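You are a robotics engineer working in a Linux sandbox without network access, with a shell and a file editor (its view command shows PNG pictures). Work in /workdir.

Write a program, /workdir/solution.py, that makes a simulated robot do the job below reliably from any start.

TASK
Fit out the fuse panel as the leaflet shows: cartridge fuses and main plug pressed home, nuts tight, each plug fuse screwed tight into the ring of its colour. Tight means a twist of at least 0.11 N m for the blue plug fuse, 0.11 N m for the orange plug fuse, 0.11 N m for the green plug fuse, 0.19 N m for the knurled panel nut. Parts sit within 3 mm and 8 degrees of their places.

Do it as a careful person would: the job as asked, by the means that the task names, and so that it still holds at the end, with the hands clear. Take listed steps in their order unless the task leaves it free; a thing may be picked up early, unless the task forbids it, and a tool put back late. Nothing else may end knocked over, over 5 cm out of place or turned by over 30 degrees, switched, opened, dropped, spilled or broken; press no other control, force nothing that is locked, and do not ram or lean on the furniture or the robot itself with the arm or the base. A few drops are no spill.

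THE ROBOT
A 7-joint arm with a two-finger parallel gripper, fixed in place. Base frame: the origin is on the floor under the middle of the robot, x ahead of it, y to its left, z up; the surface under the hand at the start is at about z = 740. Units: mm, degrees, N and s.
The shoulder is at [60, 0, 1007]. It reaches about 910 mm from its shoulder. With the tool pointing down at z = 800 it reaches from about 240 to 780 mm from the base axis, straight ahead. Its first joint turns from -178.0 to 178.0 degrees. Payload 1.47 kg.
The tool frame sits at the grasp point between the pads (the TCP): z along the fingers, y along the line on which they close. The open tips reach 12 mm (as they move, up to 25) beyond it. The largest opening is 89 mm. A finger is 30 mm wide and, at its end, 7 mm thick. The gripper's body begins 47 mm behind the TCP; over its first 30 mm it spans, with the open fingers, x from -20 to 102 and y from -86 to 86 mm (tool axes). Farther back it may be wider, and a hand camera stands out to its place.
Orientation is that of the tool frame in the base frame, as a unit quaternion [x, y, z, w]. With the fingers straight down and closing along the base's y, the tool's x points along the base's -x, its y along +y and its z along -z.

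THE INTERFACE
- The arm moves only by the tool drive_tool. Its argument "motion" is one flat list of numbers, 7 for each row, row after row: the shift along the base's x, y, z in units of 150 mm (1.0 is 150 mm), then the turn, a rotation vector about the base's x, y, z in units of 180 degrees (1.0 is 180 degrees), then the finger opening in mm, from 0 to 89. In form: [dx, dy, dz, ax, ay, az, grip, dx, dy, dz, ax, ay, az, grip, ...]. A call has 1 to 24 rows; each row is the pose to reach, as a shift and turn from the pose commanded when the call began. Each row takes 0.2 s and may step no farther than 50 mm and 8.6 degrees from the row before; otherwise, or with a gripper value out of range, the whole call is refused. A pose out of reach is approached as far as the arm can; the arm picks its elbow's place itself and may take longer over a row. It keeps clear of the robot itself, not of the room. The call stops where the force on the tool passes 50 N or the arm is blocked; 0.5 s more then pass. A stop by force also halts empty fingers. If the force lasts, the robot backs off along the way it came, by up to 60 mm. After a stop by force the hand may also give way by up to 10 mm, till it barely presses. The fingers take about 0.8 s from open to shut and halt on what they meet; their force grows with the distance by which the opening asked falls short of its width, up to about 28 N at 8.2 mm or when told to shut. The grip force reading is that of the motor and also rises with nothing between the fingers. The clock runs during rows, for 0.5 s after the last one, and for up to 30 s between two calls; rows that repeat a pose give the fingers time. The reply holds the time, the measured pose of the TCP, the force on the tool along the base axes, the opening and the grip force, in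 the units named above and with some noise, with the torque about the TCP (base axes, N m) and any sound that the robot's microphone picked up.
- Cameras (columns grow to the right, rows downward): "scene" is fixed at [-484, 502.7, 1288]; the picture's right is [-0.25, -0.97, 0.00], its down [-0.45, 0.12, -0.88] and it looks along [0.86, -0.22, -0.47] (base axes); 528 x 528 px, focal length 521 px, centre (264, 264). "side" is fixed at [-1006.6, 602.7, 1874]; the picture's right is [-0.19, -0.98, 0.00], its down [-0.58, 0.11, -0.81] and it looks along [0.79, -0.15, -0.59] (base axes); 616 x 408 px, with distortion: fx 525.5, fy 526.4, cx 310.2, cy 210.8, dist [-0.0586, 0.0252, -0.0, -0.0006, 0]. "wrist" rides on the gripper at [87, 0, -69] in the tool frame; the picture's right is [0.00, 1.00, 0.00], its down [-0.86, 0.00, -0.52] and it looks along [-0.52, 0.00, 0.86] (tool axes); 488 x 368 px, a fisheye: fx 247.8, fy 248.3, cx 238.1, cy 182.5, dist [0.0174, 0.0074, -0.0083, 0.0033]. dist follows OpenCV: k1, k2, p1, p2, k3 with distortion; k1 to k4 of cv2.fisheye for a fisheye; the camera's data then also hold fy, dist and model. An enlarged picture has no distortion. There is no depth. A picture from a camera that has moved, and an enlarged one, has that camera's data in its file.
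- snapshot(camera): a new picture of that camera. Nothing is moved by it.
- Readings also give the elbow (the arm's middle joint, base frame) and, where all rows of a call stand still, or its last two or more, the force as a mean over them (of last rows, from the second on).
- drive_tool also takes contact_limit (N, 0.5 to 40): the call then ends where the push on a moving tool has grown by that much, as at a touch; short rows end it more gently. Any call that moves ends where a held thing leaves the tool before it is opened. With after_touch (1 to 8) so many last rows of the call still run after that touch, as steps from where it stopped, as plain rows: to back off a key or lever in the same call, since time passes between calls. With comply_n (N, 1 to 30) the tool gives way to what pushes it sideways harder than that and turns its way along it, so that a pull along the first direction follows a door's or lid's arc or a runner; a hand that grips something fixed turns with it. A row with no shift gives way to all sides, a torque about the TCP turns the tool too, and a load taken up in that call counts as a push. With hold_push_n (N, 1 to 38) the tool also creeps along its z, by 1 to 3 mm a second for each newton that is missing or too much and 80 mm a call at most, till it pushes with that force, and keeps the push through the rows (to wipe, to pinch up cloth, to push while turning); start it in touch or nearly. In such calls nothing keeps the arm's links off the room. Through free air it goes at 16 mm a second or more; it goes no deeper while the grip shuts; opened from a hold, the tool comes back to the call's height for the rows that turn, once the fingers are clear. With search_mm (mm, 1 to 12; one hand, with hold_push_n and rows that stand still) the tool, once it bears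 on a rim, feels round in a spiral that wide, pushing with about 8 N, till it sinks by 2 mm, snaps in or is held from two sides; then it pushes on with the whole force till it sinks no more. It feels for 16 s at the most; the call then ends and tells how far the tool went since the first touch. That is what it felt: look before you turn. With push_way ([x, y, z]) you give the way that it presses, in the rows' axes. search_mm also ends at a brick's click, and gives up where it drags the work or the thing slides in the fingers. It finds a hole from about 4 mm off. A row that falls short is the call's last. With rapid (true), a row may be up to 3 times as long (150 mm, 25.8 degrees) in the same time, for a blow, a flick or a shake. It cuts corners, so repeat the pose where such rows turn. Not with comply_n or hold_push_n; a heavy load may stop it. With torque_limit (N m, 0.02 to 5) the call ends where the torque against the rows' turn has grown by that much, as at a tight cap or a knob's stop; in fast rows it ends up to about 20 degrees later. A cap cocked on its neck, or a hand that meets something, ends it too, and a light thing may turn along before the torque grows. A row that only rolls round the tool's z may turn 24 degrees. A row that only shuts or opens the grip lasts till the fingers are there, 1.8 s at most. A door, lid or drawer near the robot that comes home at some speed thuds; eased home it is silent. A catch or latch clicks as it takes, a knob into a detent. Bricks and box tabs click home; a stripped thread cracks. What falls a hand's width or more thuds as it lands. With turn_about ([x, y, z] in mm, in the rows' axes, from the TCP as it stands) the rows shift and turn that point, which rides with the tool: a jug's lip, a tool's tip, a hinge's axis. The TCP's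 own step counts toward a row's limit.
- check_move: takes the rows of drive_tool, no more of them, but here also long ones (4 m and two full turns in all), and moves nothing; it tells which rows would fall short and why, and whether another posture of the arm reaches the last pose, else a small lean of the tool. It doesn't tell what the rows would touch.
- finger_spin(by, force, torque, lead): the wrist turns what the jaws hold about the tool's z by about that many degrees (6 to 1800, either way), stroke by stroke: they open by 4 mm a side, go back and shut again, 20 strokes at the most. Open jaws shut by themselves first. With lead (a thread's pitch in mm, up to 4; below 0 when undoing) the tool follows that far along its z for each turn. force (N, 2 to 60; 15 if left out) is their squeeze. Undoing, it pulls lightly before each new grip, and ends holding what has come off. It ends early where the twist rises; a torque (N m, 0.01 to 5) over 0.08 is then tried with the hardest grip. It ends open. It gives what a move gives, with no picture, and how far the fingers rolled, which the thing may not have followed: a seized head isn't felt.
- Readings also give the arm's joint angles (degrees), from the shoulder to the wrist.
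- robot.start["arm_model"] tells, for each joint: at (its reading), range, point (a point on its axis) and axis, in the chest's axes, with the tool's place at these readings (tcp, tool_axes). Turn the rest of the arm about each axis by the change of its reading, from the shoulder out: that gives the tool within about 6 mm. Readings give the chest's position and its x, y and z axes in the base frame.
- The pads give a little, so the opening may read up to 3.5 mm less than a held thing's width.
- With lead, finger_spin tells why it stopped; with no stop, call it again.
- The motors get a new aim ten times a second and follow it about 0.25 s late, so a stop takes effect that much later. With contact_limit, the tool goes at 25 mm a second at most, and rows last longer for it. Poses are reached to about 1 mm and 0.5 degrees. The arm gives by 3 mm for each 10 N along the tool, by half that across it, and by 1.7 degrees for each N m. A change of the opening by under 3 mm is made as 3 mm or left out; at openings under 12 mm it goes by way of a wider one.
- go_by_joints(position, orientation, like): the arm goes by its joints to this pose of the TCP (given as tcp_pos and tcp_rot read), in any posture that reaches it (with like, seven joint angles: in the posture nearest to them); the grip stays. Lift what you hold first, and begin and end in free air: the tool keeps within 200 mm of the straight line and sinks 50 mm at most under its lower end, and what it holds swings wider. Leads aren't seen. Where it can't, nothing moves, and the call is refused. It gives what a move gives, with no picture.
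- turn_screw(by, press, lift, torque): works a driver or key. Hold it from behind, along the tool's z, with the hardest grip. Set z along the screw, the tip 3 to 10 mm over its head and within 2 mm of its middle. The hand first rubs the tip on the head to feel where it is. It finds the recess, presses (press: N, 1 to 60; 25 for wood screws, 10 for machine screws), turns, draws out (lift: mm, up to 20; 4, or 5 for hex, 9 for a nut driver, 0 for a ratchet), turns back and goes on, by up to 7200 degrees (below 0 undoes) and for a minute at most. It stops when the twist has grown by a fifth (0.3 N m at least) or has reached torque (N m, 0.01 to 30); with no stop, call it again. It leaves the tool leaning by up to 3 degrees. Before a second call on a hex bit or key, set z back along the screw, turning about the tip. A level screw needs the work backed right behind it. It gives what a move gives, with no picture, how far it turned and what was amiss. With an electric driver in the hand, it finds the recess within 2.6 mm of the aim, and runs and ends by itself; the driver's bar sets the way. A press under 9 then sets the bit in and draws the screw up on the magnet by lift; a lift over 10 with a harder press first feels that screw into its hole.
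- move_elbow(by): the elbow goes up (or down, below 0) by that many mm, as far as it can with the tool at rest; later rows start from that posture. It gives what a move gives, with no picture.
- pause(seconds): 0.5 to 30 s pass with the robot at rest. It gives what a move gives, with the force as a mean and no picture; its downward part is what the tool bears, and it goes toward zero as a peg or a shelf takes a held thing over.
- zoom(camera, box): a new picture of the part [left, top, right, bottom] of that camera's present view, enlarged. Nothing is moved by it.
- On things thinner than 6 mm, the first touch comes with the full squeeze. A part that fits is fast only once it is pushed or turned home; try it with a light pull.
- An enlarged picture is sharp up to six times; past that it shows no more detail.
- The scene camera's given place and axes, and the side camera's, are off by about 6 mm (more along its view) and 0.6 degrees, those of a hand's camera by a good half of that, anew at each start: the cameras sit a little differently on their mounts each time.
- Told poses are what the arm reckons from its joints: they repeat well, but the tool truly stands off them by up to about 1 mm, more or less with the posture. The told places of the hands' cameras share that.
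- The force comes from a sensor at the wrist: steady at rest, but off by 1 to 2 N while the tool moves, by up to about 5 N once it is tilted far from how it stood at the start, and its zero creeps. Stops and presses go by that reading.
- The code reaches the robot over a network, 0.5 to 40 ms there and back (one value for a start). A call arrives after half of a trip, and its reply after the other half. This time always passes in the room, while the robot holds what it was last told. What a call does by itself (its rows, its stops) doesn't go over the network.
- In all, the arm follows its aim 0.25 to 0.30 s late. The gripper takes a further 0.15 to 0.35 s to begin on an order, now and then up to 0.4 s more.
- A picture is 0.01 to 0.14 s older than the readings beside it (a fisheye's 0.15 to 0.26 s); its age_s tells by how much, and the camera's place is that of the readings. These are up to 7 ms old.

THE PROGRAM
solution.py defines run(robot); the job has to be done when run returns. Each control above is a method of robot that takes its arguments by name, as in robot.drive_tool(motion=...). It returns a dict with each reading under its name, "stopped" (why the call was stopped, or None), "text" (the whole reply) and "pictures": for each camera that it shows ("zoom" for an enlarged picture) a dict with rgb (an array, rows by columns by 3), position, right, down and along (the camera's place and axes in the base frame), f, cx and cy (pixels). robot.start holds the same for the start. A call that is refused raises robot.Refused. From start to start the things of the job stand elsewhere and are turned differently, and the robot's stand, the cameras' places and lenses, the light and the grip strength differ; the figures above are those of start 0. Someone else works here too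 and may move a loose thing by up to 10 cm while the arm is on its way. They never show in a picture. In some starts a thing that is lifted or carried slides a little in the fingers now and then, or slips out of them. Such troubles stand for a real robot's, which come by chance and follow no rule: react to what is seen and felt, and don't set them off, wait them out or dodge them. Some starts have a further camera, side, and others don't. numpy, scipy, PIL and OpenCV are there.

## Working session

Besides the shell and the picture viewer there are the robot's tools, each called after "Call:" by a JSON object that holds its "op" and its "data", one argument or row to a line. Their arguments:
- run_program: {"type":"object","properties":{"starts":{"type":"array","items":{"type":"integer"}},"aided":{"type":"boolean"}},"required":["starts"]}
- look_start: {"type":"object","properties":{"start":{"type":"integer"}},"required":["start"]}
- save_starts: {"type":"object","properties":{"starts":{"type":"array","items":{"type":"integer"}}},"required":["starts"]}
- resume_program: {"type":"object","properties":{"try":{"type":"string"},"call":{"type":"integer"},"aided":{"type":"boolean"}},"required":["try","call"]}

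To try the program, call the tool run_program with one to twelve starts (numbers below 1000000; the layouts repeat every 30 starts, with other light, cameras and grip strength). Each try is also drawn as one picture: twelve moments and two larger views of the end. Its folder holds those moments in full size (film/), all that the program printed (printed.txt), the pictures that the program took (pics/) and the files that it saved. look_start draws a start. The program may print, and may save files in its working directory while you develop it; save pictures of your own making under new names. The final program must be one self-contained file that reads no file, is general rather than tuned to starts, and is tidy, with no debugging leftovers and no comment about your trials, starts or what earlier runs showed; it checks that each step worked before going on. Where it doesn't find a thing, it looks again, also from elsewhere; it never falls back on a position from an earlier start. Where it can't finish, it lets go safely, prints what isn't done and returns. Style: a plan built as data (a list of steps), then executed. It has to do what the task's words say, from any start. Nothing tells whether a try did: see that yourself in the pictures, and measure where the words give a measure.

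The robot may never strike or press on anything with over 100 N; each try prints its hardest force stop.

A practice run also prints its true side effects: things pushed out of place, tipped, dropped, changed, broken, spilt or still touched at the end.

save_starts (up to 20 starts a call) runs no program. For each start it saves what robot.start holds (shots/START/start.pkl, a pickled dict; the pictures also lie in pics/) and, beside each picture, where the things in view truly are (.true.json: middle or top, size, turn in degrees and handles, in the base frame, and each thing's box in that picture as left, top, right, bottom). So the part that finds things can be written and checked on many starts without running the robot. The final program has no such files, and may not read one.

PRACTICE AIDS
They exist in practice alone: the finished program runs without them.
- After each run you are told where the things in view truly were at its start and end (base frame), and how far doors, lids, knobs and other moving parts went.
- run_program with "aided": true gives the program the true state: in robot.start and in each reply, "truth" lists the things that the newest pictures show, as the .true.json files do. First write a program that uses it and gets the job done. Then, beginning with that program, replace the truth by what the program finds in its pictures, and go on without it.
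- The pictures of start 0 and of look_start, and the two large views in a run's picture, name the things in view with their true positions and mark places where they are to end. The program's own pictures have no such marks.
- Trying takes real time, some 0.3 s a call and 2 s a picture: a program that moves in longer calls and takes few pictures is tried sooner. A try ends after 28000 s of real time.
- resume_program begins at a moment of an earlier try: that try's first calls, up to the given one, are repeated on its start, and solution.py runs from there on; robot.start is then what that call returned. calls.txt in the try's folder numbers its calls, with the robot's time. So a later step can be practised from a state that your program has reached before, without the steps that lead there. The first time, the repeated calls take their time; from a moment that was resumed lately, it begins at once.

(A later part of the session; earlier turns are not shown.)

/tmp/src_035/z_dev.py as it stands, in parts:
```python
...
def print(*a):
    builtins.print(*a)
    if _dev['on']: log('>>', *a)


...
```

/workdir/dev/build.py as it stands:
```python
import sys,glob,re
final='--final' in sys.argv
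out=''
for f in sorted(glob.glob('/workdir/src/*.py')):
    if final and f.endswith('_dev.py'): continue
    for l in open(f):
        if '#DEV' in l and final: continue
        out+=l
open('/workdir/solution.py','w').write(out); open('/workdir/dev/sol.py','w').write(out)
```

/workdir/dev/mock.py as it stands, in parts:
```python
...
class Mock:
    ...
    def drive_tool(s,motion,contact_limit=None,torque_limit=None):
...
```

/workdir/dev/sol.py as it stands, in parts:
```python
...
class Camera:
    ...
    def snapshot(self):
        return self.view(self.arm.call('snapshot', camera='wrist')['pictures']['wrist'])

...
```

Call:
{"op": "run_program", "data": {
  "starts": [20,21,22,23,24,25,26,27,28,29]
}}

```text
start 20: the program ran to its end; ended at 1046 s after 644 calls; force stops 0; side effects: none; picture: runs/036_start20/film.png
truly, at the start (base frame, mm): panel cover middle [347.0, 79.0, 751.0], turned -92.0 degrees; cartridge fuse middle [426.0, 323.0, 761.0], turned -87.0 degrees; cartridge fuse middle [473.0, 325.0, 761.0], turned -87.0 degrees; knurled panel nut middle [289.0, 289.0, 747.0], turned -107.0 degrees; knurled panel nut middle [447.0, 496.0, 747.0], turned -85.0 degrees; blue plug fuse middle [291.0, -216.0, 758.0], turned -157.0 degrees; orange plug fuse middle [616.0, -297.0, 758.0], turned -67.0 degrees; green plug fuse middle [561.0, -210.0, 758.0], turned 58.0 degrees; blue plug fuse middle [560.0, -132.0, 758.0], turned 54.0 degrees; main plug middle [643.0, 331.0, 758.0], turned 25.0 degrees; drilled fuse block middle [450.0, -180.0, 751.0], turned -90.0 degrees; fuse panel middle [525.0, 70.0, 763.0], turned -90.0 degrees; fuse panel leaflet middle [768.0, 43.0, 873.0], turned -91.0 degrees
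truly, at the end (base frame, mm): panel cover middle [525.0, 71.0, 785.0], turned -90.0 degrees; cartridge fuse middle [499.0, 167.0, 763.0], turned -90.0 degrees; cartridge fuse middle [551.0, 167.0, 763.0], turned -90.0 degrees; knurled panel nut middle [525.0, 207.0, 784.0], turned 31.0 degrees; knurled panel nut middle [523.0, -67.0, 784.0], turned 52.0 degrees; blue plug fuse middle [556.0, 35.0, 775.0], turned 101.0 degrees; orange plug fuse middle [556.0, -20.0, 775.0], turned 138.0 degrees; green plug fuse middle [492.0, 35.0, 775.0], turned 44.0 degrees; blue plug fuse middle [492.0, -20.0, 775.0], turned 57.0 degrees; main plug middle [525.0, 115.0, 785.0], turned 90.0 degrees; fuse panel middle [524.0, 70.0, 763.0], turned -90.0 degrees; fuse parts board middle [455.0, 324.0, 752.0], turned -87.0 degrees; drilled fuse block middle [450.0, -180.0, 751.0], turned -90.0 degrees; fuse panel leaflet middle [768.0, 43.0, 873.0], turned -91.0 degrees
truly, parts that move: green mailer right inner wall turns from 90 (shut) to 0 (open) degrees: -0 at the start, -0 to -0 on the way, -0 at the end; green mailer right wall top turns from 90 (shut) to 0 (open) degrees: -0 at the start, -0 to -0 on the way, -0 at the end; green mailer right outer wall turns from 90 (shut) to 0 (open) degrees: -0 at the start, -0 to -0 on the way, -0 at the end; green mailer right front ear turns from 90 (shut) to 0 (open) degrees: -0 at the start, -0 to -0 on the way, -0 at the end; green mailer right back ear turns from 90 (shut) to 0 (open) degrees: 0 at the start, 0 to 0 on the way, 0 at the end; green mailer right lid wing turns from 90 (shut) to 0 (open) degrees: 0 at the start, 0 to 0 on the way, 0 at the end
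done: cartridge fuse 1
done: cartridge fuse 2
done: cover
done: nut 1
done: nut 2
done: plug fuse 1
done: plug fuse 2
done: plug fuse 3
done: plug fuse 4
done: main plug

start 21: the program ran to its end; ended at 299 s after 198 calls; force stops 0; side effects: none; picture: runs/036_start21/film.png
truly, at the start (base frame, mm): panel cover middle [339.0, 301.0, 751.0], turned -44.0 degrees; cartridge fuse middle [213.0, 524.0, 761.0], turned -45.0 degrees; cartridge fuse middle [247.0, 558.0, 761.0], turned -45.0 degrees; knurled panel nut middle [267.0, 688.0, 747.0], turned 48.0 degrees; knurled panel nut middle [254.0, 465.0, 752.0], turned 48.0 degrees; blue plug fuse middle [664.0, 101.0, 758.0], turned -87.0 degrees; orange plug fuse middle [515.0, 76.0, 758.0], turned -70.0 degrees; green plug fuse middle [452.0, 110.0, 758.0], turned 142.0 degrees; blue plug fuse middle [684.0, 273.0, 758.0], turned -84.0 degrees; main plug middle [107.0, 467.0, 762.0], turned -17.0 degrees; fuse panel middle [463.0, 421.0, 763.0], turned -45.0 degrees; drilled fuse block middle [587.0, 191.0, 751.0], turned -45.0 degrees; fuse panel leaflet middle [625.0, 561.0, 873.0], turned -40.0 degrees; fuse parts board middle [233.0, 544.0, 752.0], turned -45.0 degrees
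truly, at the end (base frame, mm): panel cover middle [463.0, 421.0, 785.0], turned -45.0 degrees; cartridge fuse middle [377.0, 471.0, 763.0], turned 135.0 degrees; cartridge fuse middle [413.0, 508.0, 763.0], turned -45.0 degrees; knurled panel nut middle [267.0, 688.0, 747.0], turned 48.0 degrees; knurled panel nut middle [366.0, 518.0, 790.0], turned -166.0 degrees; blue plug fuse middle [664.0, 101.0, 758.0], turned -87.0 degrees; orange plug fuse middle [515.0, 76.0, 758.0], turned -70.0 degrees; green plug fuse middle [452.0, 110.0, 758.0], turned 142.0 degrees; blue plug fuse middle [684.0, 273.0, 758.0], turned -84.0 degrees; main plug middle [107.0, 467.0, 762.0], turned -17.0 degrees; fuse parts board middle [233.0, 544.0, 752.0], turned -45.0 degrees; fuse panel middle [463.0, 421.0, 763.0], turned -45.0 degrees; fuse panel leaflet middle [625.0, 561.0, 873.0], turned -40.0 degrees; projector bulb carton middle [170.0, 792.0, 749.0], turned -41.0 degrees; drilled fuse block middle [587.0, 191.0, 751.0], turned -45.0 degrees; green mailer right inner wall middle [3.0, 715.0, 741.0], turned to -0.0 degrees (shut 90.0, open 0.0)
truly, parts that move: green mailer right inner wall turns from 90 (shut) to 0 (open) degrees: -0 at the start, -0 to -0 on the way, -0 at the end; green mailer right wall top turns from 90 (shut) to 0 (open) degrees: -0 at the start, -0 to -0 on the way, -0 at the end; green mailer right outer wall turns from 90 (shut) to 0 (open) degrees: -0 at the start, -0 to -0 on the way, -0 at the end; green mailer right front ear turns from 90 (shut) to 0 (open) degrees: -0 at the start, -0 to -0 on the way, -0 at the end
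done: cartridge fuse 1
done: cartridge fuse 2
done: cover
nut 1: the hand is caught
nut 1: the hand is caught
nut 1: the hand is caught
nut 1: the hand is caught
nut 1: the hand is caught
nut 1: the hand is caught
nut 1: the hand is caught
nut 1: the hand is caught
nut 1: the hand is caught
nut 1: the hand is caught
nut 1: the hand is caught
nut 1: the hand is caught
while clearing the hand: the hand is caught
not done: nut 1, nut 2, plug fuse 1, plug fuse 2, plug fuse 3, plug fuse 4, main plug

start 22: the program ran to its end; ended at 965 s after 605 calls; force stops 0; side effects: none; picture: runs/036_start22/film.png
truly, at the start (base frame, mm): panel cover middle [376.0, 186.0, 751.0], turned -43.0 degrees; cartridge fuse middle [279.0, 480.0, 761.0], turned -32.0 degrees; cartridge fuse middle [304.0, 520.0, 761.0], turned -32.0 degrees; knurled panel nut middle [360.0, 504.0, 755.0], turned -73.0 degrees; knurled panel nut middle [197.0, 432.0, 755.0], turned 39.0 degrees; blue plug fuse middle [583.0, -31.0, 758.0], turned 58.0 degrees; orange plug fuse middle [520.0, 4.0, 758.0], turned 69.0 degrees; green plug fuse middle [752.0, 55.0, 758.0], turned -137.0 degrees; blue plug fuse middle [704.0, 183.0, 758.0], turned 80.0 degrees; main plug middle [169.0, 313.0, 762.0], turned -156.0 degrees; fuse panel middle [499.0, 315.0, 763.0], turned -45.0 degrees; drilled fuse block middle [622.0, 85.0, 751.0], turned -45.0 degrees; fuse panel leaflet middle [729.0, 396.0, 873.0], turned -53.0 degrees
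truly, at the end (base frame, mm): panel cover middle [498.0, 315.0, 785.0], turned -45.0 degrees; cartridge fuse middle [411.0, 365.0, 763.0], turned 135.0 degrees; cartridge fuse middle [449.0, 401.0, 763.0], turned -45.0 degrees; knurled panel nut middle [595.0, 217.0, 784.0], turned -76.0 degrees; knurled panel nut middle [401.0, 411.0, 784.0], turned -160.0 degrees; blue plug fuse middle [545.0, 312.0, 775.0], turned -31.0 degrees; orange plug fuse middle [584.0, 273.0, 775.0], turned 79.0 degrees; green plug fuse middle [500.0, 267.0, 775.0], turned 58.0 degrees; blue plug fuse middle [539.0, 228.0, 775.0], turned -81.0 degrees; main plug middle [466.0, 346.0, 785.0], turned -45.0 degrees; fuse panel middle [498.0, 314.0, 763.0], turned -45.0 degrees; fuse parts board middle [294.0, 504.0, 752.0], turned -32.0 degrees; drilled fuse block middle [622.0, 85.0, 751.0], turned -45.0 degrees; fuse panel leaflet middle [729.0, 396.0, 873.0], turned -53.0 degrees
truly, parts that move: green mailer right inner wall turns from 90 (shut) to 0 (open) degrees: -0 at the start, -0 to -0 on the way, -0 at the end; green mailer right wall top turns from 90 (shut) to 0 (open) degrees: -0 at the start, -0 to -0 on the way, -0 at the end; green mailer right outer wall turns from 90 (shut) to 0 (open) degrees: -0 at the start, -0 to -0 on the way, -0 at the end; green mailer right front ear turns from 90 (shut) to 0 (open) degrees: -0 at the start, -0 to -0 on the way, -0 at the end; green mailer right back ear turns from 90 (shut) to 0 (open) degrees: 0 at the start, 0 to 0 on the way, 0 at the end
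done: cartridge fuse 1
done: cartridge fuse 2
done: cover
done: nut 1
done: nut 2
done: plug fuse 1
done: plug fuse 2
done: plug fuse 3
done: plug fuse 4
done: main plug

start 23: the program ran to its end; ended at 1368 s after 876 calls; force stops 0; side effects: none; picture: runs/036_start23/film.png
truly, at the start (base frame, mm): panel cover middle [337.0, 235.0, 751.0], turned -40.0 degrees; cartridge fuse middle [206.0, 482.0, 761.0], turned -39.0 degrees; cartridge fuse middle [236.0, 519.0, 761.0], turned -39.0 degrees; knurled panel nut middle [84.0, 526.0, 747.0], turned -70.0 degrees; knurled panel nut middle [113.0, 374.0, 747.0], turned 60.0 degrees; blue plug fuse middle [453.0, 61.0, 758.0], turned 9.0 degrees; orange plug fuse middle [524.0, 28.0, 758.0], turned -146.0 degrees; green plug fuse middle [681.0, 233.0, 758.0], turned 92.0 degrees; blue plug fuse middle [722.0, 128.0, 758.0], turned 119.0 degrees; main plug middle [175.0, 612.0, 761.0], turned -103.0 degrees; fuse parts board middle [225.0, 504.0, 752.0], turned -39.0 degrees; fuse panel middle [463.0, 350.0, 763.0], turned -45.0 degrees; green mailer right inner wall middle [3.0, 644.0, 741.0], turned to -0.0 degrees (shut 90.0, open 0.0)
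truly, at the end (base frame, mm): panel cover middle [463.0, 350.0, 785.0], turned -45.0 degrees; cartridge fuse middle [376.0, 400.0, 763.0], turned 135.0 degrees; cartridge fuse middle [413.0, 437.0, 763.0], turned -45.0 degrees; knurled panel nut middle [559.0, 252.0, 784.0], turned -92.0 degrees; knurled panel nut middle [366.0, 447.0, 784.0], turned -118.0 degrees; blue plug fuse middle [504.0, 263.0, 775.0], turned 11.0 degrees; orange plug fuse middle [549.0, 308.0, 775.0], turned -132.0 degrees; green plug fuse middle [465.0, 302.0, 775.0], turned -41.0 degrees; blue plug fuse middle [510.0, 347.0, 775.0], turned -16.0 degrees; main plug middle [175.0, 612.0, 761.0], turned -103.0 degrees; fuse panel middle [463.0, 350.0, 763.0], turned -45.0 degrees; fuse parts board middle [225.0, 505.0, 752.0], turned -39.0 degrees; drilled fuse block middle [587.0, 120.0, 751.0], turned -45.0 degrees; fuse panel leaflet middle [587.0, 553.0, 873.0], turned -58.0 degrees
truly, parts that move: green mailer right inner wall turns from 90 (shut) to 0 (open) degrees: -0 at the start, -0 to -0 on the way, -0 at the end; green mailer right wall top turns from 90 (shut) to 0 (open) degrees: -0 at the start, -0 to -0 on the way, -0 at the end; green mailer right outer wall turns from 90 (shut) to 0 (open) degrees: -0 at the start, -0 to -0 on the way, -0 at the end; green mailer right front ear turns from 90 (shut) to 0 (open) degrees: -0 at the start, -0 to -0 on the way, -0 at the end; green mailer right back ear turns from 90 (shut) to 0 (open) degrees: 0 at the start, 0 to 0 on the way, 0 at the end
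done: cartridge fuse 1
done: cartridge fuse 2
done: cover
done: nut 1
done: nut 2
done: plug fuse 1
done: plug fuse 2
done: plug fuse 3
done: plug fuse 4
main plug: the main plug cannot be gripped where it lies
main plug: the main plug cannot be gripped where it lies
main plug: the main plug cannot be gripped where it lies
main plug: the main plug cannot be gripped where it lies
main plug: the main plug cannot be gripped where it lies
main plug: the main plug cannot be gripped where it lies
main plug: the main plug cannot be gripped where it lies
main plug: the main plug cannot be gripped where it lies
main plug: the main plug cannot be gripped where it lies
main plug: the main plug cannot be gripped where it lies
main plug: the main plug cannot be gripped where it lies
main plug: the main plug cannot be gripped where it lies
not done: main plug

start 24: the program ran to its end; ended at 1247 s after 693 calls; force stops 0; side effects: none; picture: runs/036_start24/film.png
truly, at the start (base frame, mm): panel cover middle [302.0, 344.0, 751.0], turned -39.0 degrees; cartridge fuse middle [180.0, 574.0, 761.0], turned -47.0 degrees; cartridge fuse middle [215.0, 606.0, 761.0], turned -47.0 degrees; knurled panel nut middle [322.0, 603.0, 752.0], turned -144.0 degrees; knurled panel nut middle [383.0, 661.0, 747.0], turned 18.0 degrees; blue plug fuse middle [642.0, 175.0, 758.0], turned -157.0 degrees; orange plug fuse middle [452.0, 192.0, 758.0], turned 47.0 degrees; green plug fuse middle [614.0, 335.0, 758.0], turned -155.0 degrees; blue plug fuse middle [499.0, 92.0, 758.0], turned 84.0 degrees; main plug middle [270.0, 743.0, 762.0], turned -101.0 degrees; fuse parts board middle [201.0, 593.0, 752.0], turned -47.0 degrees; green mailer right inner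 wall middle [-32.0, 750.0, 741.0], turned to -0.0 degrees (shut 90.0, open 0.0); fuse panel middle [428.0, 456.0, 763.0], turned -45.0 degrees
truly, at the end (base frame, mm): panel cover middle [427.0, 457.0, 785.0], turned -45.0 degrees; cartridge fuse middle [341.0, 506.0, 763.0], turned 135.0 degrees; cartridge fuse middle [377.0, 543.0, 763.0], turned -45.0 degrees; knurled panel nut middle [693.0, 150.0, 752.0], turned 121.0 degrees; knurled panel nut middle [331.0, 553.0, 784.0], turned 144.0 degrees; blue plug fuse middle [642.0, 175.0, 758.0], turned -157.0 degrees; orange plug fuse middle [452.0, 192.0, 758.0], turned 47.0 degrees; green plug fuse middle [617.0, 334.0, 758.0], turned -150.0 degrees; blue plug fuse middle [499.0, 92.0, 758.0], turned 84.0 degrees; main plug middle [270.0, 743.0, 762.0], turned -101.0 degrees; fuse panel middle [428.0, 456.0, 763.0], turned -45.0 degrees; fuse parts board middle [202.0, 594.0, 752.0], turned -47.0 degrees; drilled fuse block middle [552.0, 226.0, 751.0], turned -45.0 degrees; fuse panel leaflet middle [646.0, 534.0, 873.0], turned -44.0 degrees
truly, parts that move: green mailer right inner wall turns from 90 (shut) to 0 (open) degrees: -0 at the start, -0 to -0 on the way, -0 at the end; green mailer right wall top turns from 90 (shut) to 0 (open) degrees: -0 at the start, -0 to -0 on the way, -0 at the end; green mailer right outer wall turns from 90 (shut) to 0 (open) degrees: -0 at the start, -0 to -0 on the way, -0 at the end; green mailer right front ear turns from 90 (shut) to 0 (open) degrees: -0 at the start, -0 to -0 on the way, -0 at the end; green mailer right back ear turns from 90 (shut) to 0 (open) degrees: 0 at the start, 0 to 0 on the way, 0 at the end
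done: cartridge fuse 1
done: cartridge fuse 2
done: cover
done: nut 1
nut 2: the fingers did not close on the part
nut 2: the nut is not where it was seen
nut 2: the nut is not where it was seen
nut 2: the nut is not where it was seen
nut 2: the nut is not where it was seen
nut 2: the nut is not where it was seen
nut 2: the nut is not where it was seen
nut 2: the nut is not where it was seen
nut 2: the nut is not where it was seen
nut 2: the nut is not where it was seen
nut 2: the nut is not where it was seen
nut 2: the nut is not where it was seen
not done: nut 2, plug fuse 1, plug fuse 2, plug fuse 3, plug fuse 4, main plug

start 25: the program ran to its end; ended at 1157 s after 726 calls; force stops 0; side effects: none; picture: runs/036_start25/film.png
truly, at the start (base frame, mm): panel cover middle [345.0, 314.0, 751.0], turned -44.0 degrees; cartridge fuse middle [218.0, 533.0, 761.0], turned -45.0 degrees; cartridge fuse middle [251.0, 567.0, 761.0], turned -45.0 degrees; knurled panel nut middle [350.0, 720.0, 747.0], turned 20.0 degrees; knurled panel nut middle [149.0, 415.0, 747.0], turned -126.0 degrees; blue plug fuse middle [652.0, 289.0, 758.0], turned 89.0 degrees; orange plug fuse middle [776.0, 240.0, 758.0], turned 106.0 degrees; green plug fuse middle [597.0, 15.0, 758.0], turned 156.0 degrees; blue plug fuse middle [491.0, 73.0, 755.0], turned 116.0 degrees; main plug middle [70.0, 546.0, 762.0], turned -170.0 degrees; fuse panel middle [463.0, 421.0, 763.0], turned -45.0 degrees; drilled fuse block middle [560.0, 163.0, 751.0], turned -56.0 degrees; fuse panel leaflet middle [625.0, 566.0, 873.0], turned -43.0 degrees; fuse parts board middle [238.0, 554.0, 752.0], turned -45.0 degrees
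truly, at the end (base frame, mm): panel cover middle [463.0, 421.0, 785.0], turned -45.0 degrees; cartridge fuse middle [413.0, 508.0, 763.0], turned -45.0 degrees; cartridge fuse middle [376.0, 471.0, 763.0], turned 135.0 degrees; knurled panel nut middle [560.0, 324.0, 784.0], turned -19.0 degrees; knurled panel nut middle [366.0, 518.0, 784.0], turned 12.0 degrees; blue plug fuse middle [510.0, 418.0, 775.0], turned -19.0 degrees; orange plug fuse middle [549.0, 379.0, 775.0], turned 28.0 degrees; green plug fuse middle [465.0, 373.0, 775.0], turned 144.0 degrees; blue plug fuse middle [504.0, 334.0, 775.0], turned 89.0 degrees; main plug middle [432.0, 453.0, 785.0], turned 135.0 degrees; fuse panel middle [463.0, 421.0, 763.0], turned -45.0 degrees; fuse parts board middle [238.0, 554.0, 752.0], turned -45.0 degrees; drilled fuse block middle [560.0, 163.0, 751.0], turned -56.0 degrees; fuse panel leaflet middle [625.0, 566.0, 873.0], turned -43.0 degrees
truly, parts that move: green mailer right inner wall turns from 90 (shut) to 0 (open) degrees: -0 at the start, -0 to -0 on the way, -0 at the end; green mailer right wall top turns from 90 (shut) to 0 (open) degrees: -0 at the start, -0 to -0 on the way, -0 at the end; green mailer right outer wall turns from 90 (shut) to 0 (open) degrees: -0 at the start, -0 to -0 on the way, -0 at the end; green mailer right front ear turns from 90 (shut) to 0 (open) degrees: -0 at the start, -0 to -0 on the way, -0 at the end; green mailer right lid wing turns from 90 (shut) to 0 (open) degrees: 0 at the start, 0 to 0 on the way, 0 at the end; green mailer right back ear turns from 90 (shut) to 0 (open) degrees: 0 at the start, 0 to 0 on the way, 0 at the end
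done: cartridge fuse 1
done: cartridge fuse 2
done: cover
done: nut 1
nut 2: the arm did not get there (stopped in row 9: the held thing left the tool; the commanded pose is now the measured one)
done: nut 2
done: plug fuse 1
done: plug fuse 2
plug fuse 3: the arm did not get there (stopped in row 9: the held thing left the tool; the commanded pose is now the measured one)
done: plug fuse 3
plug fuse 4: the arm did not get there (out of reach)
  while setting it down: the arm did not get there (out of reach)
done: plug fuse 4
done: main plug

start 26: the program ran to its end; ended at 1020 s after 656 calls; force stops 0; side effects: none; picture: runs/036_start26/film.png
truly, at the start (base frame, mm): panel cover middle [365.0, 367.0, 751.0], turned -44.0 degrees; cartridge fuse middle [216.0, 601.0, 761.0], turned -47.0 degrees; cartridge fuse middle [251.0, 634.0, 761.0], turned -47.0 degrees; knurled panel nut middle [367.0, 645.0, 752.0], turned 39.0 degrees; knurled panel nut middle [337.0, 782.0, 747.0], turned -135.0 degrees; blue plug fuse middle [707.0, 239.0, 758.0], turned 10.0 degrees; orange plug fuse middle [655.0, 355.0, 758.0], turned 169.0 degrees; green plug fuse middle [583.0, 126.0, 758.0], turned 134.0 degrees; blue plug fuse middle [564.0, 67.0, 758.0], turned -22.0 degrees; main plug middle [111.0, 651.0, 762.0], turned -129.0 degrees; fuse parts board middle [237.0, 621.0, 752.0], turned -47.0 degrees
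truly, at the end (base frame, mm): panel cover middle [463.0, 491.0, 785.0], turned -46.0 degrees; cartridge fuse middle [413.0, 579.0, 763.0], turned -45.0 degrees; cartridge fuse middle [376.0, 542.0, 763.0], turned -45.0 degrees; knurled panel nut middle [559.0, 393.0, 784.0], turned -7.0 degrees; knurled panel nut middle [367.0, 589.0, 784.0], turned -107.0 degrees; blue plug fuse middle [503.0, 404.0, 775.0], turned -137.0 degrees; orange plug fuse middle [549.0, 449.0, 775.0], turned 174.0 degrees; green plug fuse middle [465.0, 444.0, 775.0], turned -11.0 degrees; blue plug fuse middle [510.0, 489.0, 775.0], turned -137.0 degrees; main plug middle [431.0, 523.0, 785.0], turned 135.0 degrees; fuse panel middle [463.0, 491.0, 763.0], turned -45.0 degrees; fuse parts board middle [237.0, 621.0, 752.0], turned -47.0 degrees; drilled fuse block middle [587.0, 262.0, 751.0], turned -45.0 degrees; fuse panel leaflet middle [662.0, 623.0, 873.0], turned -59.0 degrees
truly, parts that move: green mailer right inner wall turns from 90 (shut) to 0 (open) degrees: -0 at the start, -0 to -0 on the way, -0 at the end; green mailer right wall top turns from 90 (shut) to 0 (open) degrees: -0 at the start, -0 to -0 on the way, -0 at the end; green mailer right outer wall turns from 90 (shut) to 0 (open) degrees: -0 at the start, -0 to -0 on the way, -0 at the end; green mailer right front ear turns from 90 (shut) to 0 (open) degrees: -0 at the start, -0 to -0 on the way, -0 at the end
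done: cartridge fuse 1
done: cartridge fuse 2
done: cover
done: nut 1
done: nut 2
done: plug fuse 1
done: plug fuse 2
done: plug fuse 3
done: plug fuse 4
done: main plug

start 27: the program ran to its end; ended at 1152 s after 726 calls; force stops 0; side effects: none; picture: runs/036_start27/film.png
truly, at the start (base frame, mm): panel cover middle [458.0, 249.0, 751.0], turned -39.0 degrees; cartridge fuse middle [329.0, 498.0, 761.0], turned -43.0 degrees; cartridge fuse middle [361.0, 533.0, 761.0], turned -43.0 degrees; knurled panel nut middle [232.0, 405.0, 747.0], turned 42.0 degrees; knurled panel nut middle [295.0, 659.0, 747.0], turned -20.0 degrees; blue plug fuse middle [725.0, 28.0, 758.0], turned 35.0 degrees; orange plug fuse middle [768.0, 91.0, 758.0], turned 92.0 degrees; green plug fuse middle [678.0, -17.0, 758.0], turned 155.0 degrees; blue plug fuse middle [745.0, 271.0, 758.0], turned -56.0 degrees; main plug middle [340.0, 649.0, 758.0], turned -53.0 degrees; fuse parts board middle [349.0, 519.0, 752.0], turned -43.0 degrees; fuse panel middle [569.0, 385.0, 763.0], turned -45.0 degrees
truly, at the end (base frame, mm): panel cover middle [569.0, 385.0, 785.0], turned -45.0 degrees; cartridge fuse middle [483.0, 435.0, 763.0], turned 135.0 degrees; cartridge fuse middle [519.0, 473.0, 763.0], turned -45.0 degrees; knurled panel nut middle [473.0, 482.0, 784.0], turned -169.0 degrees; knurled panel nut middle [666.0, 288.0, 784.0], turned 131.0 degrees; blue plug fuse middle [617.0, 383.0, 775.0], turned -101.0 degrees; orange plug fuse middle [656.0, 344.0, 775.0], turned -60.0 degrees; green plug fuse middle [571.0, 338.0, 775.0], turned 11.0 degrees; blue plug fuse middle [610.0, 299.0, 775.0], turned -82.0 degrees; main plug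 middle [538.0, 417.0, 785.0], turned -45.0 degrees; fuse panel middle [569.0, 385.0, 763.0], turned -45.0 degrees; fuse parts board middle [349.0, 520.0, 752.0], turned -42.0 degrees; drilled fuse block middle [693.0, 156.0, 751.0], turned -45.0 degrees; fuse panel leaflet middle [741.0, 564.0, 873.0], turned -52.0 degrees
truly, parts that move: green mailer right inner wall turns from 90 (shut) to 0 (open) degrees: -0 at the start, -0 to -0 on the way, -0 at the end; green mailer right wall top turns from 90 (shut) to 0 (open) degrees: -0 at the start, -0 to -0 on the way, -0 at the end; green mailer right outer wall turns from 90 (shut) to 0 (open) degrees: -0 at the start, -0 to -0 on the way, -0 at the end; green mailer right front ear turns from 90 (shut) to 0 (open) degrees: -0 at the start, -0 to -0 on the way, -0 at the end; green mailer right back ear turns from 90 (shut) to 0 (open) degrees: 0 at the start, 0 to 0 on the way, 0 at the end
done: cartridge fuse 1
done: cartridge fuse 2
done: cover
nut 1: the nut did not come up well
done: nut 1
done: nut 2
done: plug fuse 1
done: plug fuse 2
done: plug fuse 3
done: plug fuse 4
done: main plug

start 28: the program ran to its end; ended at 1211 s after 758 calls; force stops 0; side effects: none; picture: runs/036_start28/film.png
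truly, at the start (base frame, mm): panel cover middle [301.0, 350.0, 751.0], turned -47.0 degrees; cartridge fuse middle [177.0, 553.0, 761.0], turned -46.0 degrees; cartridge fuse middle [211.0, 586.0, 761.0], turned -46.0 degrees; knurled panel nut middle [48.0, 607.0, 747.0], turned 126.0 degrees; knurled panel nut middle [417.0, 751.0, 747.0], turned 36.0 degrees; blue plug fuse middle [444.0, 170.0, 758.0], turned -46.0 degrees; orange plug fuse middle [476.0, 103.0, 758.0], turned 84.0 degrees; green plug fuse middle [703.0, 239.0, 758.0], turned 51.0 degrees; blue plug fuse middle [659.0, 304.0, 758.0], turned 113.0 degrees; main plug middle [176.0, 696.0, 762.0], turned 28.0 degrees; drilled fuse block middle [552.0, 226.0, 751.0], turned -45.0 degrees
truly, at the end (base frame, mm): panel cover middle [427.0, 457.0, 785.0], turned -45.0 degrees; cartridge fuse middle [377.0, 543.0, 763.0], turned -45.0 degrees; cartridge fuse middle [340.0, 507.0, 763.0], turned 135.0 degrees; knurled panel nut middle [524.0, 359.0, 784.0], turned 53.0 degrees; knurled panel nut middle [331.0, 553.0, 784.0], turned 122.0 degrees; blue plug fuse middle [468.0, 370.0, 775.0], turned -32.0 degrees; orange plug fuse middle [514.0, 415.0, 775.0], turned 86.0 degrees; green plug fuse middle [429.0, 409.0, 775.0], turned -124.0 degrees; blue plug fuse middle [475.0, 454.0, 775.0], turned 116.0 degrees; main plug middle [396.0, 488.0, 785.0], turned -45.0 degrees; fuse panel middle [427.0, 456.0, 763.0], turned -45.0 degrees; fuse parts board middle [197.0, 573.0, 752.0], turned -46.0 degrees; drilled fuse block middle [552.0, 226.0, 751.0], turned -45.0 degrees; fuse panel leaflet middle [636.0, 562.0, 873.0], turned -49.0 degrees
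truly, parts that move: green mailer right inner wall turns from 90 (shut) to 0 (open) degrees: -0 at the start, -0 to -0 on the way, -0 at the end; green mailer right wall top turns from 90 (shut) to 0 (open) degrees: -0 at the start, -0 to -0 on the way, -0 at the end; green mailer right outer wall turns from 90 (shut) to 0 (open) degrees: -0 at the start, -0 to -0 on the way, -0 at the end; green mailer right front ear turns from 90 (shut) to 0 (open) degrees: -0 at the start, -0 to -0 on the way, -0 at the end; green mailer right back ear turns from 90 (shut) to 0 (open) degrees: 0 at the start, 0 to 0 on the way, 0 at the end; green mailer right lid wing turns from 90 (shut) to 0 (open) degrees: 0 at the start, 0 to 0 on the way, 0 at the end
done: cartridge fuse 1
done: cartridge fuse 2
cover: the arm did not get there (stopped in row 8: the held thing left the tool; the commanded pose is now the measured one)
done: cover
nut 1: the arm did not get there (stopped in row 8: the held thing left the tool; the commanded pose is now the measured one)
done: nut 1
done: nut 2
done: plug fuse 1
done: plug fuse 2
done: plug fuse 3
plug fuse 4: the arm did not get there (stopped in row 4: the held thing left the tool; the commanded pose is now the measured one)
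done: plug fuse 4
done: main plug

start 29: the program ran to its end; ended at 1032 s after 672 calls; force stops 0; side effects: none; picture: runs/036_start29/film.png
truly, at the start (base frame, mm): panel cover middle [453.0, -12.0, 751.0], turned -89.0 degrees; cartridge fuse middle [536.0, 215.0, 761.0], turned -90.0 degrees; cartridge fuse middle [584.0, 215.0, 761.0], turned -90.0 degrees; knurled panel nut middle [705.0, 274.0, 747.0], turned 47.0 degrees; knurled panel nut middle [404.0, 254.0, 747.0], turned -37.0 degrees; blue plug fuse middle [558.0, -351.0, 758.0], turned 4.0 degrees; orange plug fuse middle [503.0, -383.0, 758.0], turned 179.0 degrees; green plug fuse middle [430.0, -257.0, 758.0], turned -28.0 degrees; blue plug fuse middle [620.0, -390.0, 758.0], turned 164.0 degrees; main plug middle [506.0, 360.0, 762.0], turned 42.0 degrees; fuse parts board middle [565.0, 215.0, 752.0], turned -90.0 degrees; fuse panel middle [625.0, -30.0, 763.0], turned -90.0 degrees
truly, at the end (base frame, mm): panel cover middle [626.0, -29.0, 785.0], turned -90.0 degrees; cartridge fuse middle [599.0, 67.0, 763.0], turned 90.0 degrees; cartridge fuse middle [651.0, 68.0, 763.0], turned -90.0 degrees; knurled panel nut middle [625.0, -167.0, 784.0], turned -22.0 degrees; knurled panel nut middle [625.0, 107.0, 784.0], turned 63.0 degrees; blue plug fuse middle [657.0, -65.0, 775.0], turned -88.0 degrees; orange plug fuse middle [657.0, -120.0, 775.0], turned 28.0 degrees; green plug fuse middle [593.0, -65.0, 775.0], turned -17.0 degrees; blue plug fuse middle [593.0, -120.0, 775.0], turned -1.0 degrees; main plug middle [625.0, 15.0, 785.0], turned -90.0 degrees; fuse panel middle [625.0, -30.0, 763.0], turned -90.0 degrees; fuse parts board middle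 [566.0, 213.0, 752.0], turned -91.0 degrees; drilled fuse block middle [596.0, -278.0, 751.0], turned -92.0 degrees; fuse panel leaflet middle [841.0, -14.0, 873.0], turned -95.0 degrees
truly, parts that move: green mailer right inner wall turns from 90 (shut) to 0 (open) degrees: -0 at the start, -0 to -0 on the way, -0 at the end; green mailer right wall top turns from 90 (shut) to 0 (open) degrees: -0 at the start, -0 to -0 on the way, -0 at the end; green mailer right outer wall turns from 90 (shut) to 0 (open) degrees: -0 at the start, -0 to -0 on the way, -0 at the end; green mailer right front ear turns from 90 (shut) to 0 (open) degrees: -0 at the start, -0 to -0 on the way, -0 at the end; green mailer right lid wing turns from 90 (shut) to 0 (open) degrees: 0 at the start, 0 to 0 on the way, 0 at the end; green mailer right back ear turns from 90 (shut) to 0 (open) degrees: 0 at the start, 0 to 0 on the way, 0 at the end
done: cartridge fuse 1
done: cartridge fuse 2
done: cover
done: nut 1
nut 2: the fingers did not close on the part
done: nut 2
done: plug fuse 1
done: plug fuse 2
done: plug fuse 3
done: plug fuse 4
done: main plug
```

```bash
cd /workdir; ls runs/036_start21 runs/036_start21/film; ls runs/036_start21/pics | tail -8; tail -32 runs/036_start21/calls.txt | cut -c1-260
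```

```text
runs/036_start21:
calls.txt
film
film.png
pics
printed.txt
solution.py

runs/036_start21/film:
00_0s.png
01_21s.png
02_41s.png
03_68s.png
04_86s.png
05_103s.png
06_123s.png
07_149s.png
08_180s.png
09_227s.png
10_269s.png
11_299s.png
186_zoom.json
186_zoom.png
190_zoom.json
190_zoom.png
199_zoom.json
199_zoom.png
200_wrist.json
200_wrist.png
167 268.9 s zoom
168 269.4 s snapshot
169 270.8 s drive_tool
170 271.6 s drive_tool
171 272.3 s drive_tool
172 274.2 s drive_tool
173 275.3 s drive_tool
174 276.3 s drive_tool
175 277.2 s drive_tool
176 278.2 s drive_tool
177 279.1 s drive_tool
178 280.1 s drive_tool
179 281.0 s drive_tool
180 282.0 s drive_tool
181 282.9 s drive_tool
182 283.9 s drive_tool
183 284.8 s drive_tool
184 285.8 s drive_tool
185 286.7 s drive_tool
186 287.7 s drive_tool
187 288.6 s drive_tool
188 289.6 s drive_tool
189 290.5 s drive_tool
190 291.5 s drive_tool
191 292.4 s drive_tool
192 293.4 s drive_tool
193 294.3 s drive_tool
194 295.3 s drive_tool
195 296.2 s drive_tool
196 297.2 s drive_tool
197 298.1 s drive_tool
198 299.1 s drive_tool
```

View /workdir/runs/036_start21/film.png

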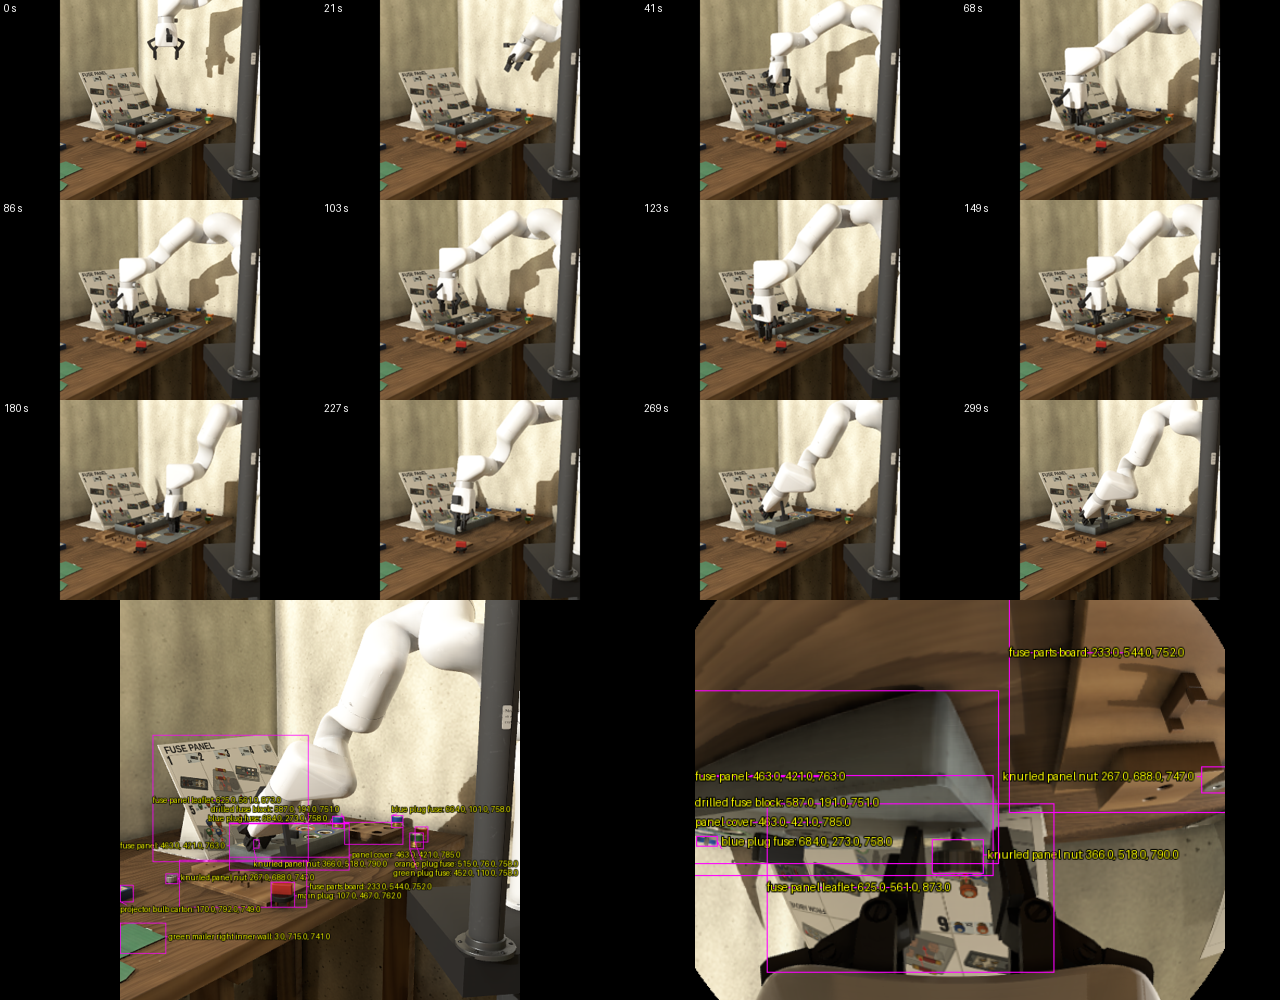

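```bash
cd /workdir; cp solution.py /tmp/final_036.py; python3 dev/build.py; cat dev/drops.json
```

```text
{}
```

Call:
{"op": "run_program", "data": {
  "starts": [21,23,24]
}}

```text
start 21: the program ran to its end; ended at 980 s after 625 calls; force stops 0; side effects: none; picture: runs/037_start21/film.png
truly, at the start (base frame, mm): panel cover middle [339.0, 301.0, 751.0], turned -44.0 degrees; cartridge fuse middle [213.0, 524.0, 761.0], turned -45.0 degrees; cartridge fuse middle [247.0, 558.0, 761.0], turned -45.0 degrees; knurled panel nut middle [267.0, 688.0, 747.0], turned 48.0 degrees; knurled panel nut middle [254.0, 465.0, 752.0], turned 48.0 degrees; blue plug fuse middle [664.0, 101.0, 758.0], turned -87.0 degrees; orange plug fuse middle [515.0, 76.0, 758.0], turned -70.0 degrees; green plug fuse middle [452.0, 110.0, 758.0], turned 142.0 degrees; blue plug fuse middle [684.0, 273.0, 758.0], turned -84.0 degrees; main plug middle [107.0, 467.0, 762.0], turned -17.0 degrees; fuse panel middle [463.0, 421.0, 763.0], turned -45.0 degrees; drilled fuse block middle [587.0, 191.0, 751.0], turned -45.0 degrees; fuse panel leaflet middle [625.0, 561.0, 873.0], turned -40.0 degrees; fuse parts board middle [233.0, 544.0, 752.0], turned -45.0 degrees
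truly, at the end (base frame, mm): panel cover middle [463.0, 421.0, 785.0], turned -45.0 degrees; cartridge fuse middle [376.0, 471.0, 763.0], turned 135.0 degrees; cartridge fuse middle [413.0, 508.0, 763.0], turned -45.0 degrees; knurled panel nut middle [560.0, 323.0, 784.0], turned 85.0 degrees; knurled panel nut middle [366.0, 518.0, 784.0], turned 82.0 degrees; blue plug fuse middle [504.0, 334.0, 775.0], turned 127.0 degrees; orange plug fuse middle [549.0, 379.0, 775.0], turned -85.0 degrees; green plug fuse middle [465.0, 373.0, 775.0], turned 146.0 degrees; blue plug fuse middle [510.0, 418.0, 775.0], turned -69.0 degrees; main plug middle [432.0, 453.0, 785.0], turned -45.0 degrees; fuse panel middle [463.0, 421.0, 763.0], turned -45.0 degrees; fuse parts board middle [234.0, 545.0, 752.0], turned -45.0 degrees; drilled fuse block middle [587.0, 191.0, 751.0], turned -45.0 degrees; fuse panel leaflet middle [625.0, 561.0, 873.0], turned -40.0 degrees
truly, parts that move: green mailer right inner wall turns from 90 (shut) to 0 (open) degrees: -0 at the start, -0 to -0 on the way, -0 at the end; green mailer right wall top turns from 90 (shut) to 0 (open) degrees: -0 at the start, -0 to -0 on the way, -0 at the end; green mailer right outer wall turns from 90 (shut) to 0 (open) degrees: -0 at the start, -0 to -0 on the way, -0 at the end; green mailer right front ear turns from 90 (shut) to 0 (open) degrees: -0 at the start, -0 to -0 on the way, -0 at the end; green mailer right back ear turns from 90 (shut) to 0 (open) degrees: 0 at the start, 0 to 0 on the way, 0 at the end; green mailer right lid wing turns from 90 (shut) to 0 (open) degrees: 0 at the start, 0 to 0 on the way, 0 at the end
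done: cartridge fuse 1
done: cartridge fuse 2
done: cover
done: nut 1
done: nut 2
done: plug fuse 1
done: plug fuse 2
done: plug fuse 3
done: plug fuse 4
done: main plug

start 23: the program ran to its end; ended at 1316 s after 840 calls; force stops 0; side effects: none; picture: runs/037_start23/film.png
truly, at the start (base frame, mm): panel cover middle [337.0, 235.0, 751.0], turned -40.0 degrees; cartridge fuse middle [206.0, 482.0, 761.0], turned -39.0 degrees; cartridge fuse middle [236.0, 519.0, 761.0], turned -39.0 degrees; knurled panel nut middle [84.0, 526.0, 747.0], turned -70.0 degrees; knurled panel nut middle [113.0, 374.0, 747.0], turned 60.0 degrees; blue plug fuse middle [453.0, 61.0, 758.0], turned 9.0 degrees; orange plug fuse middle [524.0, 28.0, 758.0], turned -146.0 degrees; green plug fuse middle [681.0, 233.0, 758.0], turned 92.0 degrees; blue plug fuse middle [722.0, 128.0, 758.0], turned 119.0 degrees; main plug middle [175.0, 612.0, 761.0], turned -103.0 degrees; fuse parts board middle [225.0, 504.0, 752.0], turned -39.0 degrees; fuse panel middle [463.0, 350.0, 763.0], turned -45.0 degrees; green mailer right inner wall middle [3.0, 644.0, 741.0], turned to -0.0 degrees (shut 90.0, open 0.0)
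truly, at the end (base frame, mm): panel cover middle [463.0, 351.0, 785.0], turned -45.0 degrees; cartridge fuse middle [376.0, 400.0, 763.0], turned 135.0 degrees; cartridge fuse middle [413.0, 437.0, 763.0], turned -45.0 degrees; knurled panel nut middle [560.0, 253.0, 784.0], turned -11.0 degrees; knurled panel nut middle [366.0, 447.0, 784.0], turned -111.0 degrees; blue plug fuse middle [504.0, 263.0, 775.0], turned 9.0 degrees; orange plug fuse middle [549.0, 309.0, 775.0], turned -131.0 degrees; green plug fuse middle [465.0, 302.0, 775.0], turned -41.0 degrees; blue plug fuse middle [511.0, 348.0, 775.0], turned -14.0 degrees; main plug middle [175.0, 612.0, 761.0], turned -103.0 degrees; fuse panel middle [463.0, 350.0, 763.0], turned -45.0 degrees; fuse parts board middle [225.0, 506.0, 752.0], turned -39.0 degrees; drilled fuse block middle [587.0, 120.0, 751.0], turned -45.0 degrees; fuse panel leaflet middle [587.0, 553.0, 873.0], turned -58.0 degrees
truly, parts that move: green mailer right inner wall turns from 90 (shut) to 0 (open) degrees: -0 at the start, -0 to -0 on the way, -0 at the end; green mailer right wall top turns from 90 (shut) to 0 (open) degrees: -0 at the start, -0 to -0 on the way, -0 at the end; green mailer right outer wall turns from 90 (shut) to 0 (open) degrees: -0 at the start, -0 to -0 on the way, -0 at the end; green mailer right front ear turns from 90 (shut) to 0 (open) degrees: -0 at the start, -0 to -0 on the way, -0 at the end; green mailer right back ear turns from 90 (shut) to 0 (open) degrees: 0 at the start, 0 to 0 on the way, 0 at the end
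done: cartridge fuse 1
done: cartridge fuse 2
done: cover
done: nut 1
done: nut 2
done: plug fuse 1
done: plug fuse 2
done: plug fuse 3
done: plug fuse 4
main plug: the main plug cannot be gripped where it lies
main plug: the main plug cannot be gripped where it lies
main plug: the main plug cannot be gripped where it lies
main plug: the main plug cannot be gripped where it lies
main plug: the main plug cannot be gripped where it lies
main plug: the main plug cannot be gripped where it lies
main plug: the main plug cannot be gripped where it lies
main plug: the main plug cannot be gripped where it lies
main plug: the main plug cannot be gripped where it lies
main plug: the main plug cannot be gripped where it lies
main plug: the main plug cannot be gripped where it lies
main plug: the main plug cannot be gripped where it lies
not done: main plug

start 24: the program ran to its end; ended at 1039 s after 668 calls; force stops 0; side effects: none; picture: runs/037_start24/film.png
truly, at the start (base frame, mm): panel cover middle [302.0, 344.0, 751.0], turned -39.0 degrees; cartridge fuse middle [180.0, 574.0, 761.0], turned -47.0 degrees; cartridge fuse middle [215.0, 606.0, 761.0], turned -47.0 degrees; knurled panel nut middle [322.0, 603.0, 752.0], turned -144.0 degrees; knurled panel nut middle [383.0, 661.0, 747.0], turned 18.0 degrees; blue plug fuse middle [642.0, 175.0, 758.0], turned -157.0 degrees; orange plug fuse middle [452.0, 192.0, 758.0], turned 47.0 degrees; green plug fuse middle [614.0, 335.0, 758.0], turned -155.0 degrees; blue plug fuse middle [499.0, 92.0, 758.0], turned 84.0 degrees; main plug middle [270.0, 743.0, 762.0], turned -101.0 degrees; fuse parts board middle [201.0, 593.0, 752.0], turned -47.0 degrees; green mailer right inner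 wall middle [-32.0, 750.0, 741.0], turned to -0.0 degrees (shut 90.0, open 0.0); fuse panel middle [428.0, 456.0, 763.0], turned -45.0 degrees
truly, at the end (base frame, mm): panel cover middle [427.0, 456.0, 785.0], turned -45.0 degrees; cartridge fuse middle [340.0, 506.0, 763.0], turned 135.0 degrees; cartridge fuse middle [377.0, 543.0, 763.0], turned -45.0 degrees; knurled panel nut middle [524.0, 359.0, 784.0], turned -158.0 degrees; knurled panel nut middle [331.0, 553.0, 784.0], turned 145.0 degrees; blue plug fuse middle [475.0, 453.0, 775.0], turned 80.0 degrees; orange plug fuse middle [514.0, 414.0, 775.0], turned 55.0 degrees; green plug fuse middle [429.0, 408.0, 775.0], turned -178.0 degrees; blue plug fuse middle [468.0, 369.0, 775.0], turned -49.0 degrees; main plug middle [396.0, 488.0, 785.0], turned -45.0 degrees; fuse panel middle [427.0, 456.0, 763.0], turned -45.0 degrees; fuse parts board middle [201.0, 594.0, 752.0], turned -47.0 degrees; drilled fuse block middle [552.0, 226.0, 751.0], turned -45.0 degrees; fuse panel leaflet middle [646.0, 534.0, 873.0], turned -44.0 degrees
truly, parts that move: green mailer right inner wall turns from 90 (shut) to 0 (open) degrees: -0 at the start, -0 to -0 on the way, -0 at the end; green mailer right wall top turns from 90 (shut) to 0 (open) degrees: -0 at the start, -0 to -0 on the way, -0 at the end; green mailer right outer wall turns from 90 (shut) to 0 (open) degrees: -0 at the start, -0 to -0 on the way, -0 at the end; green mailer right front ear turns from 90 (shut) to 0 (open) degrees: -0 at the start, -0 to -0 on the way, -0 at the end; green mailer right back ear turns from 90 (shut) to 0 (open) degrees: 0 at the start, 0 to 0 on the way, 0 at the end
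done: cartridge fuse 1
done: cartridge fuse 2
cover: the cover is no longer where it was
done: cover
done: nut 1
done: nut 2
done: plug fuse 1
done: plug fuse 2
done: plug fuse 3
done: plug fuse 4
done: main plug
```

```bash
cd /workdir; cat > solution.py <<'E'
import numpy as np
from scipy.spatial.transform import Rotation
def run(robot):
    s=robot.start
    print(s['text'])
    R=Rotation.from_quat(s['tcp_rot']).as_matrix()
    print(R.round(2))
    r=robot.drive_tool(motion=[0,0,0,0,0,0,s['width']]*2); print(r['text'])
    for c in ('wrist','scene','side'):
        try: robot.snapshot(camera=c)
        except Exception as e: print(e)
    d=(np.array([0,0,12])-32*R[:,2])/150
    r=robot.drive_tool(motion=[*(d/2),0,0,0,31,*d,0,0,0,31],contact_limit=12); print(r['text'])
E
sed -n 150,176p runs/036_start21/calls.txt | tr '\n' ';'
```

```text
150 235.4 s drive_tool;151 237.7 s drive_tool;152 239.1 s drive_tool;153 240.7 s drive_tool;154 240.7 s zoom;155 245.5 s drive_tool;156 245.5 s zoom;157 249.4 s drive_tool;158 253.8 s drive_tool;159 253.8 s zoom;160 255.8 s drive_tool;161 257.4 s drive_tool;162 259.1 s drive_tool;163 260.4 s drive_tool;164 262.4 s drive_tool;165 264.6 s move_elbow;166 268.9 s drive_tool;167 268.9 s zoom;168 269.4 s snapshot;169 270.8 s drive_tool;170 271.6 s drive_tool;171 272.3 s drive_tool;172 274.2 s drive_tool;173 275.3 s drive_tool;174 276.3 s drive_tool;175 277.2 s drive_tool;176 278.2 s drive_tool;
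```

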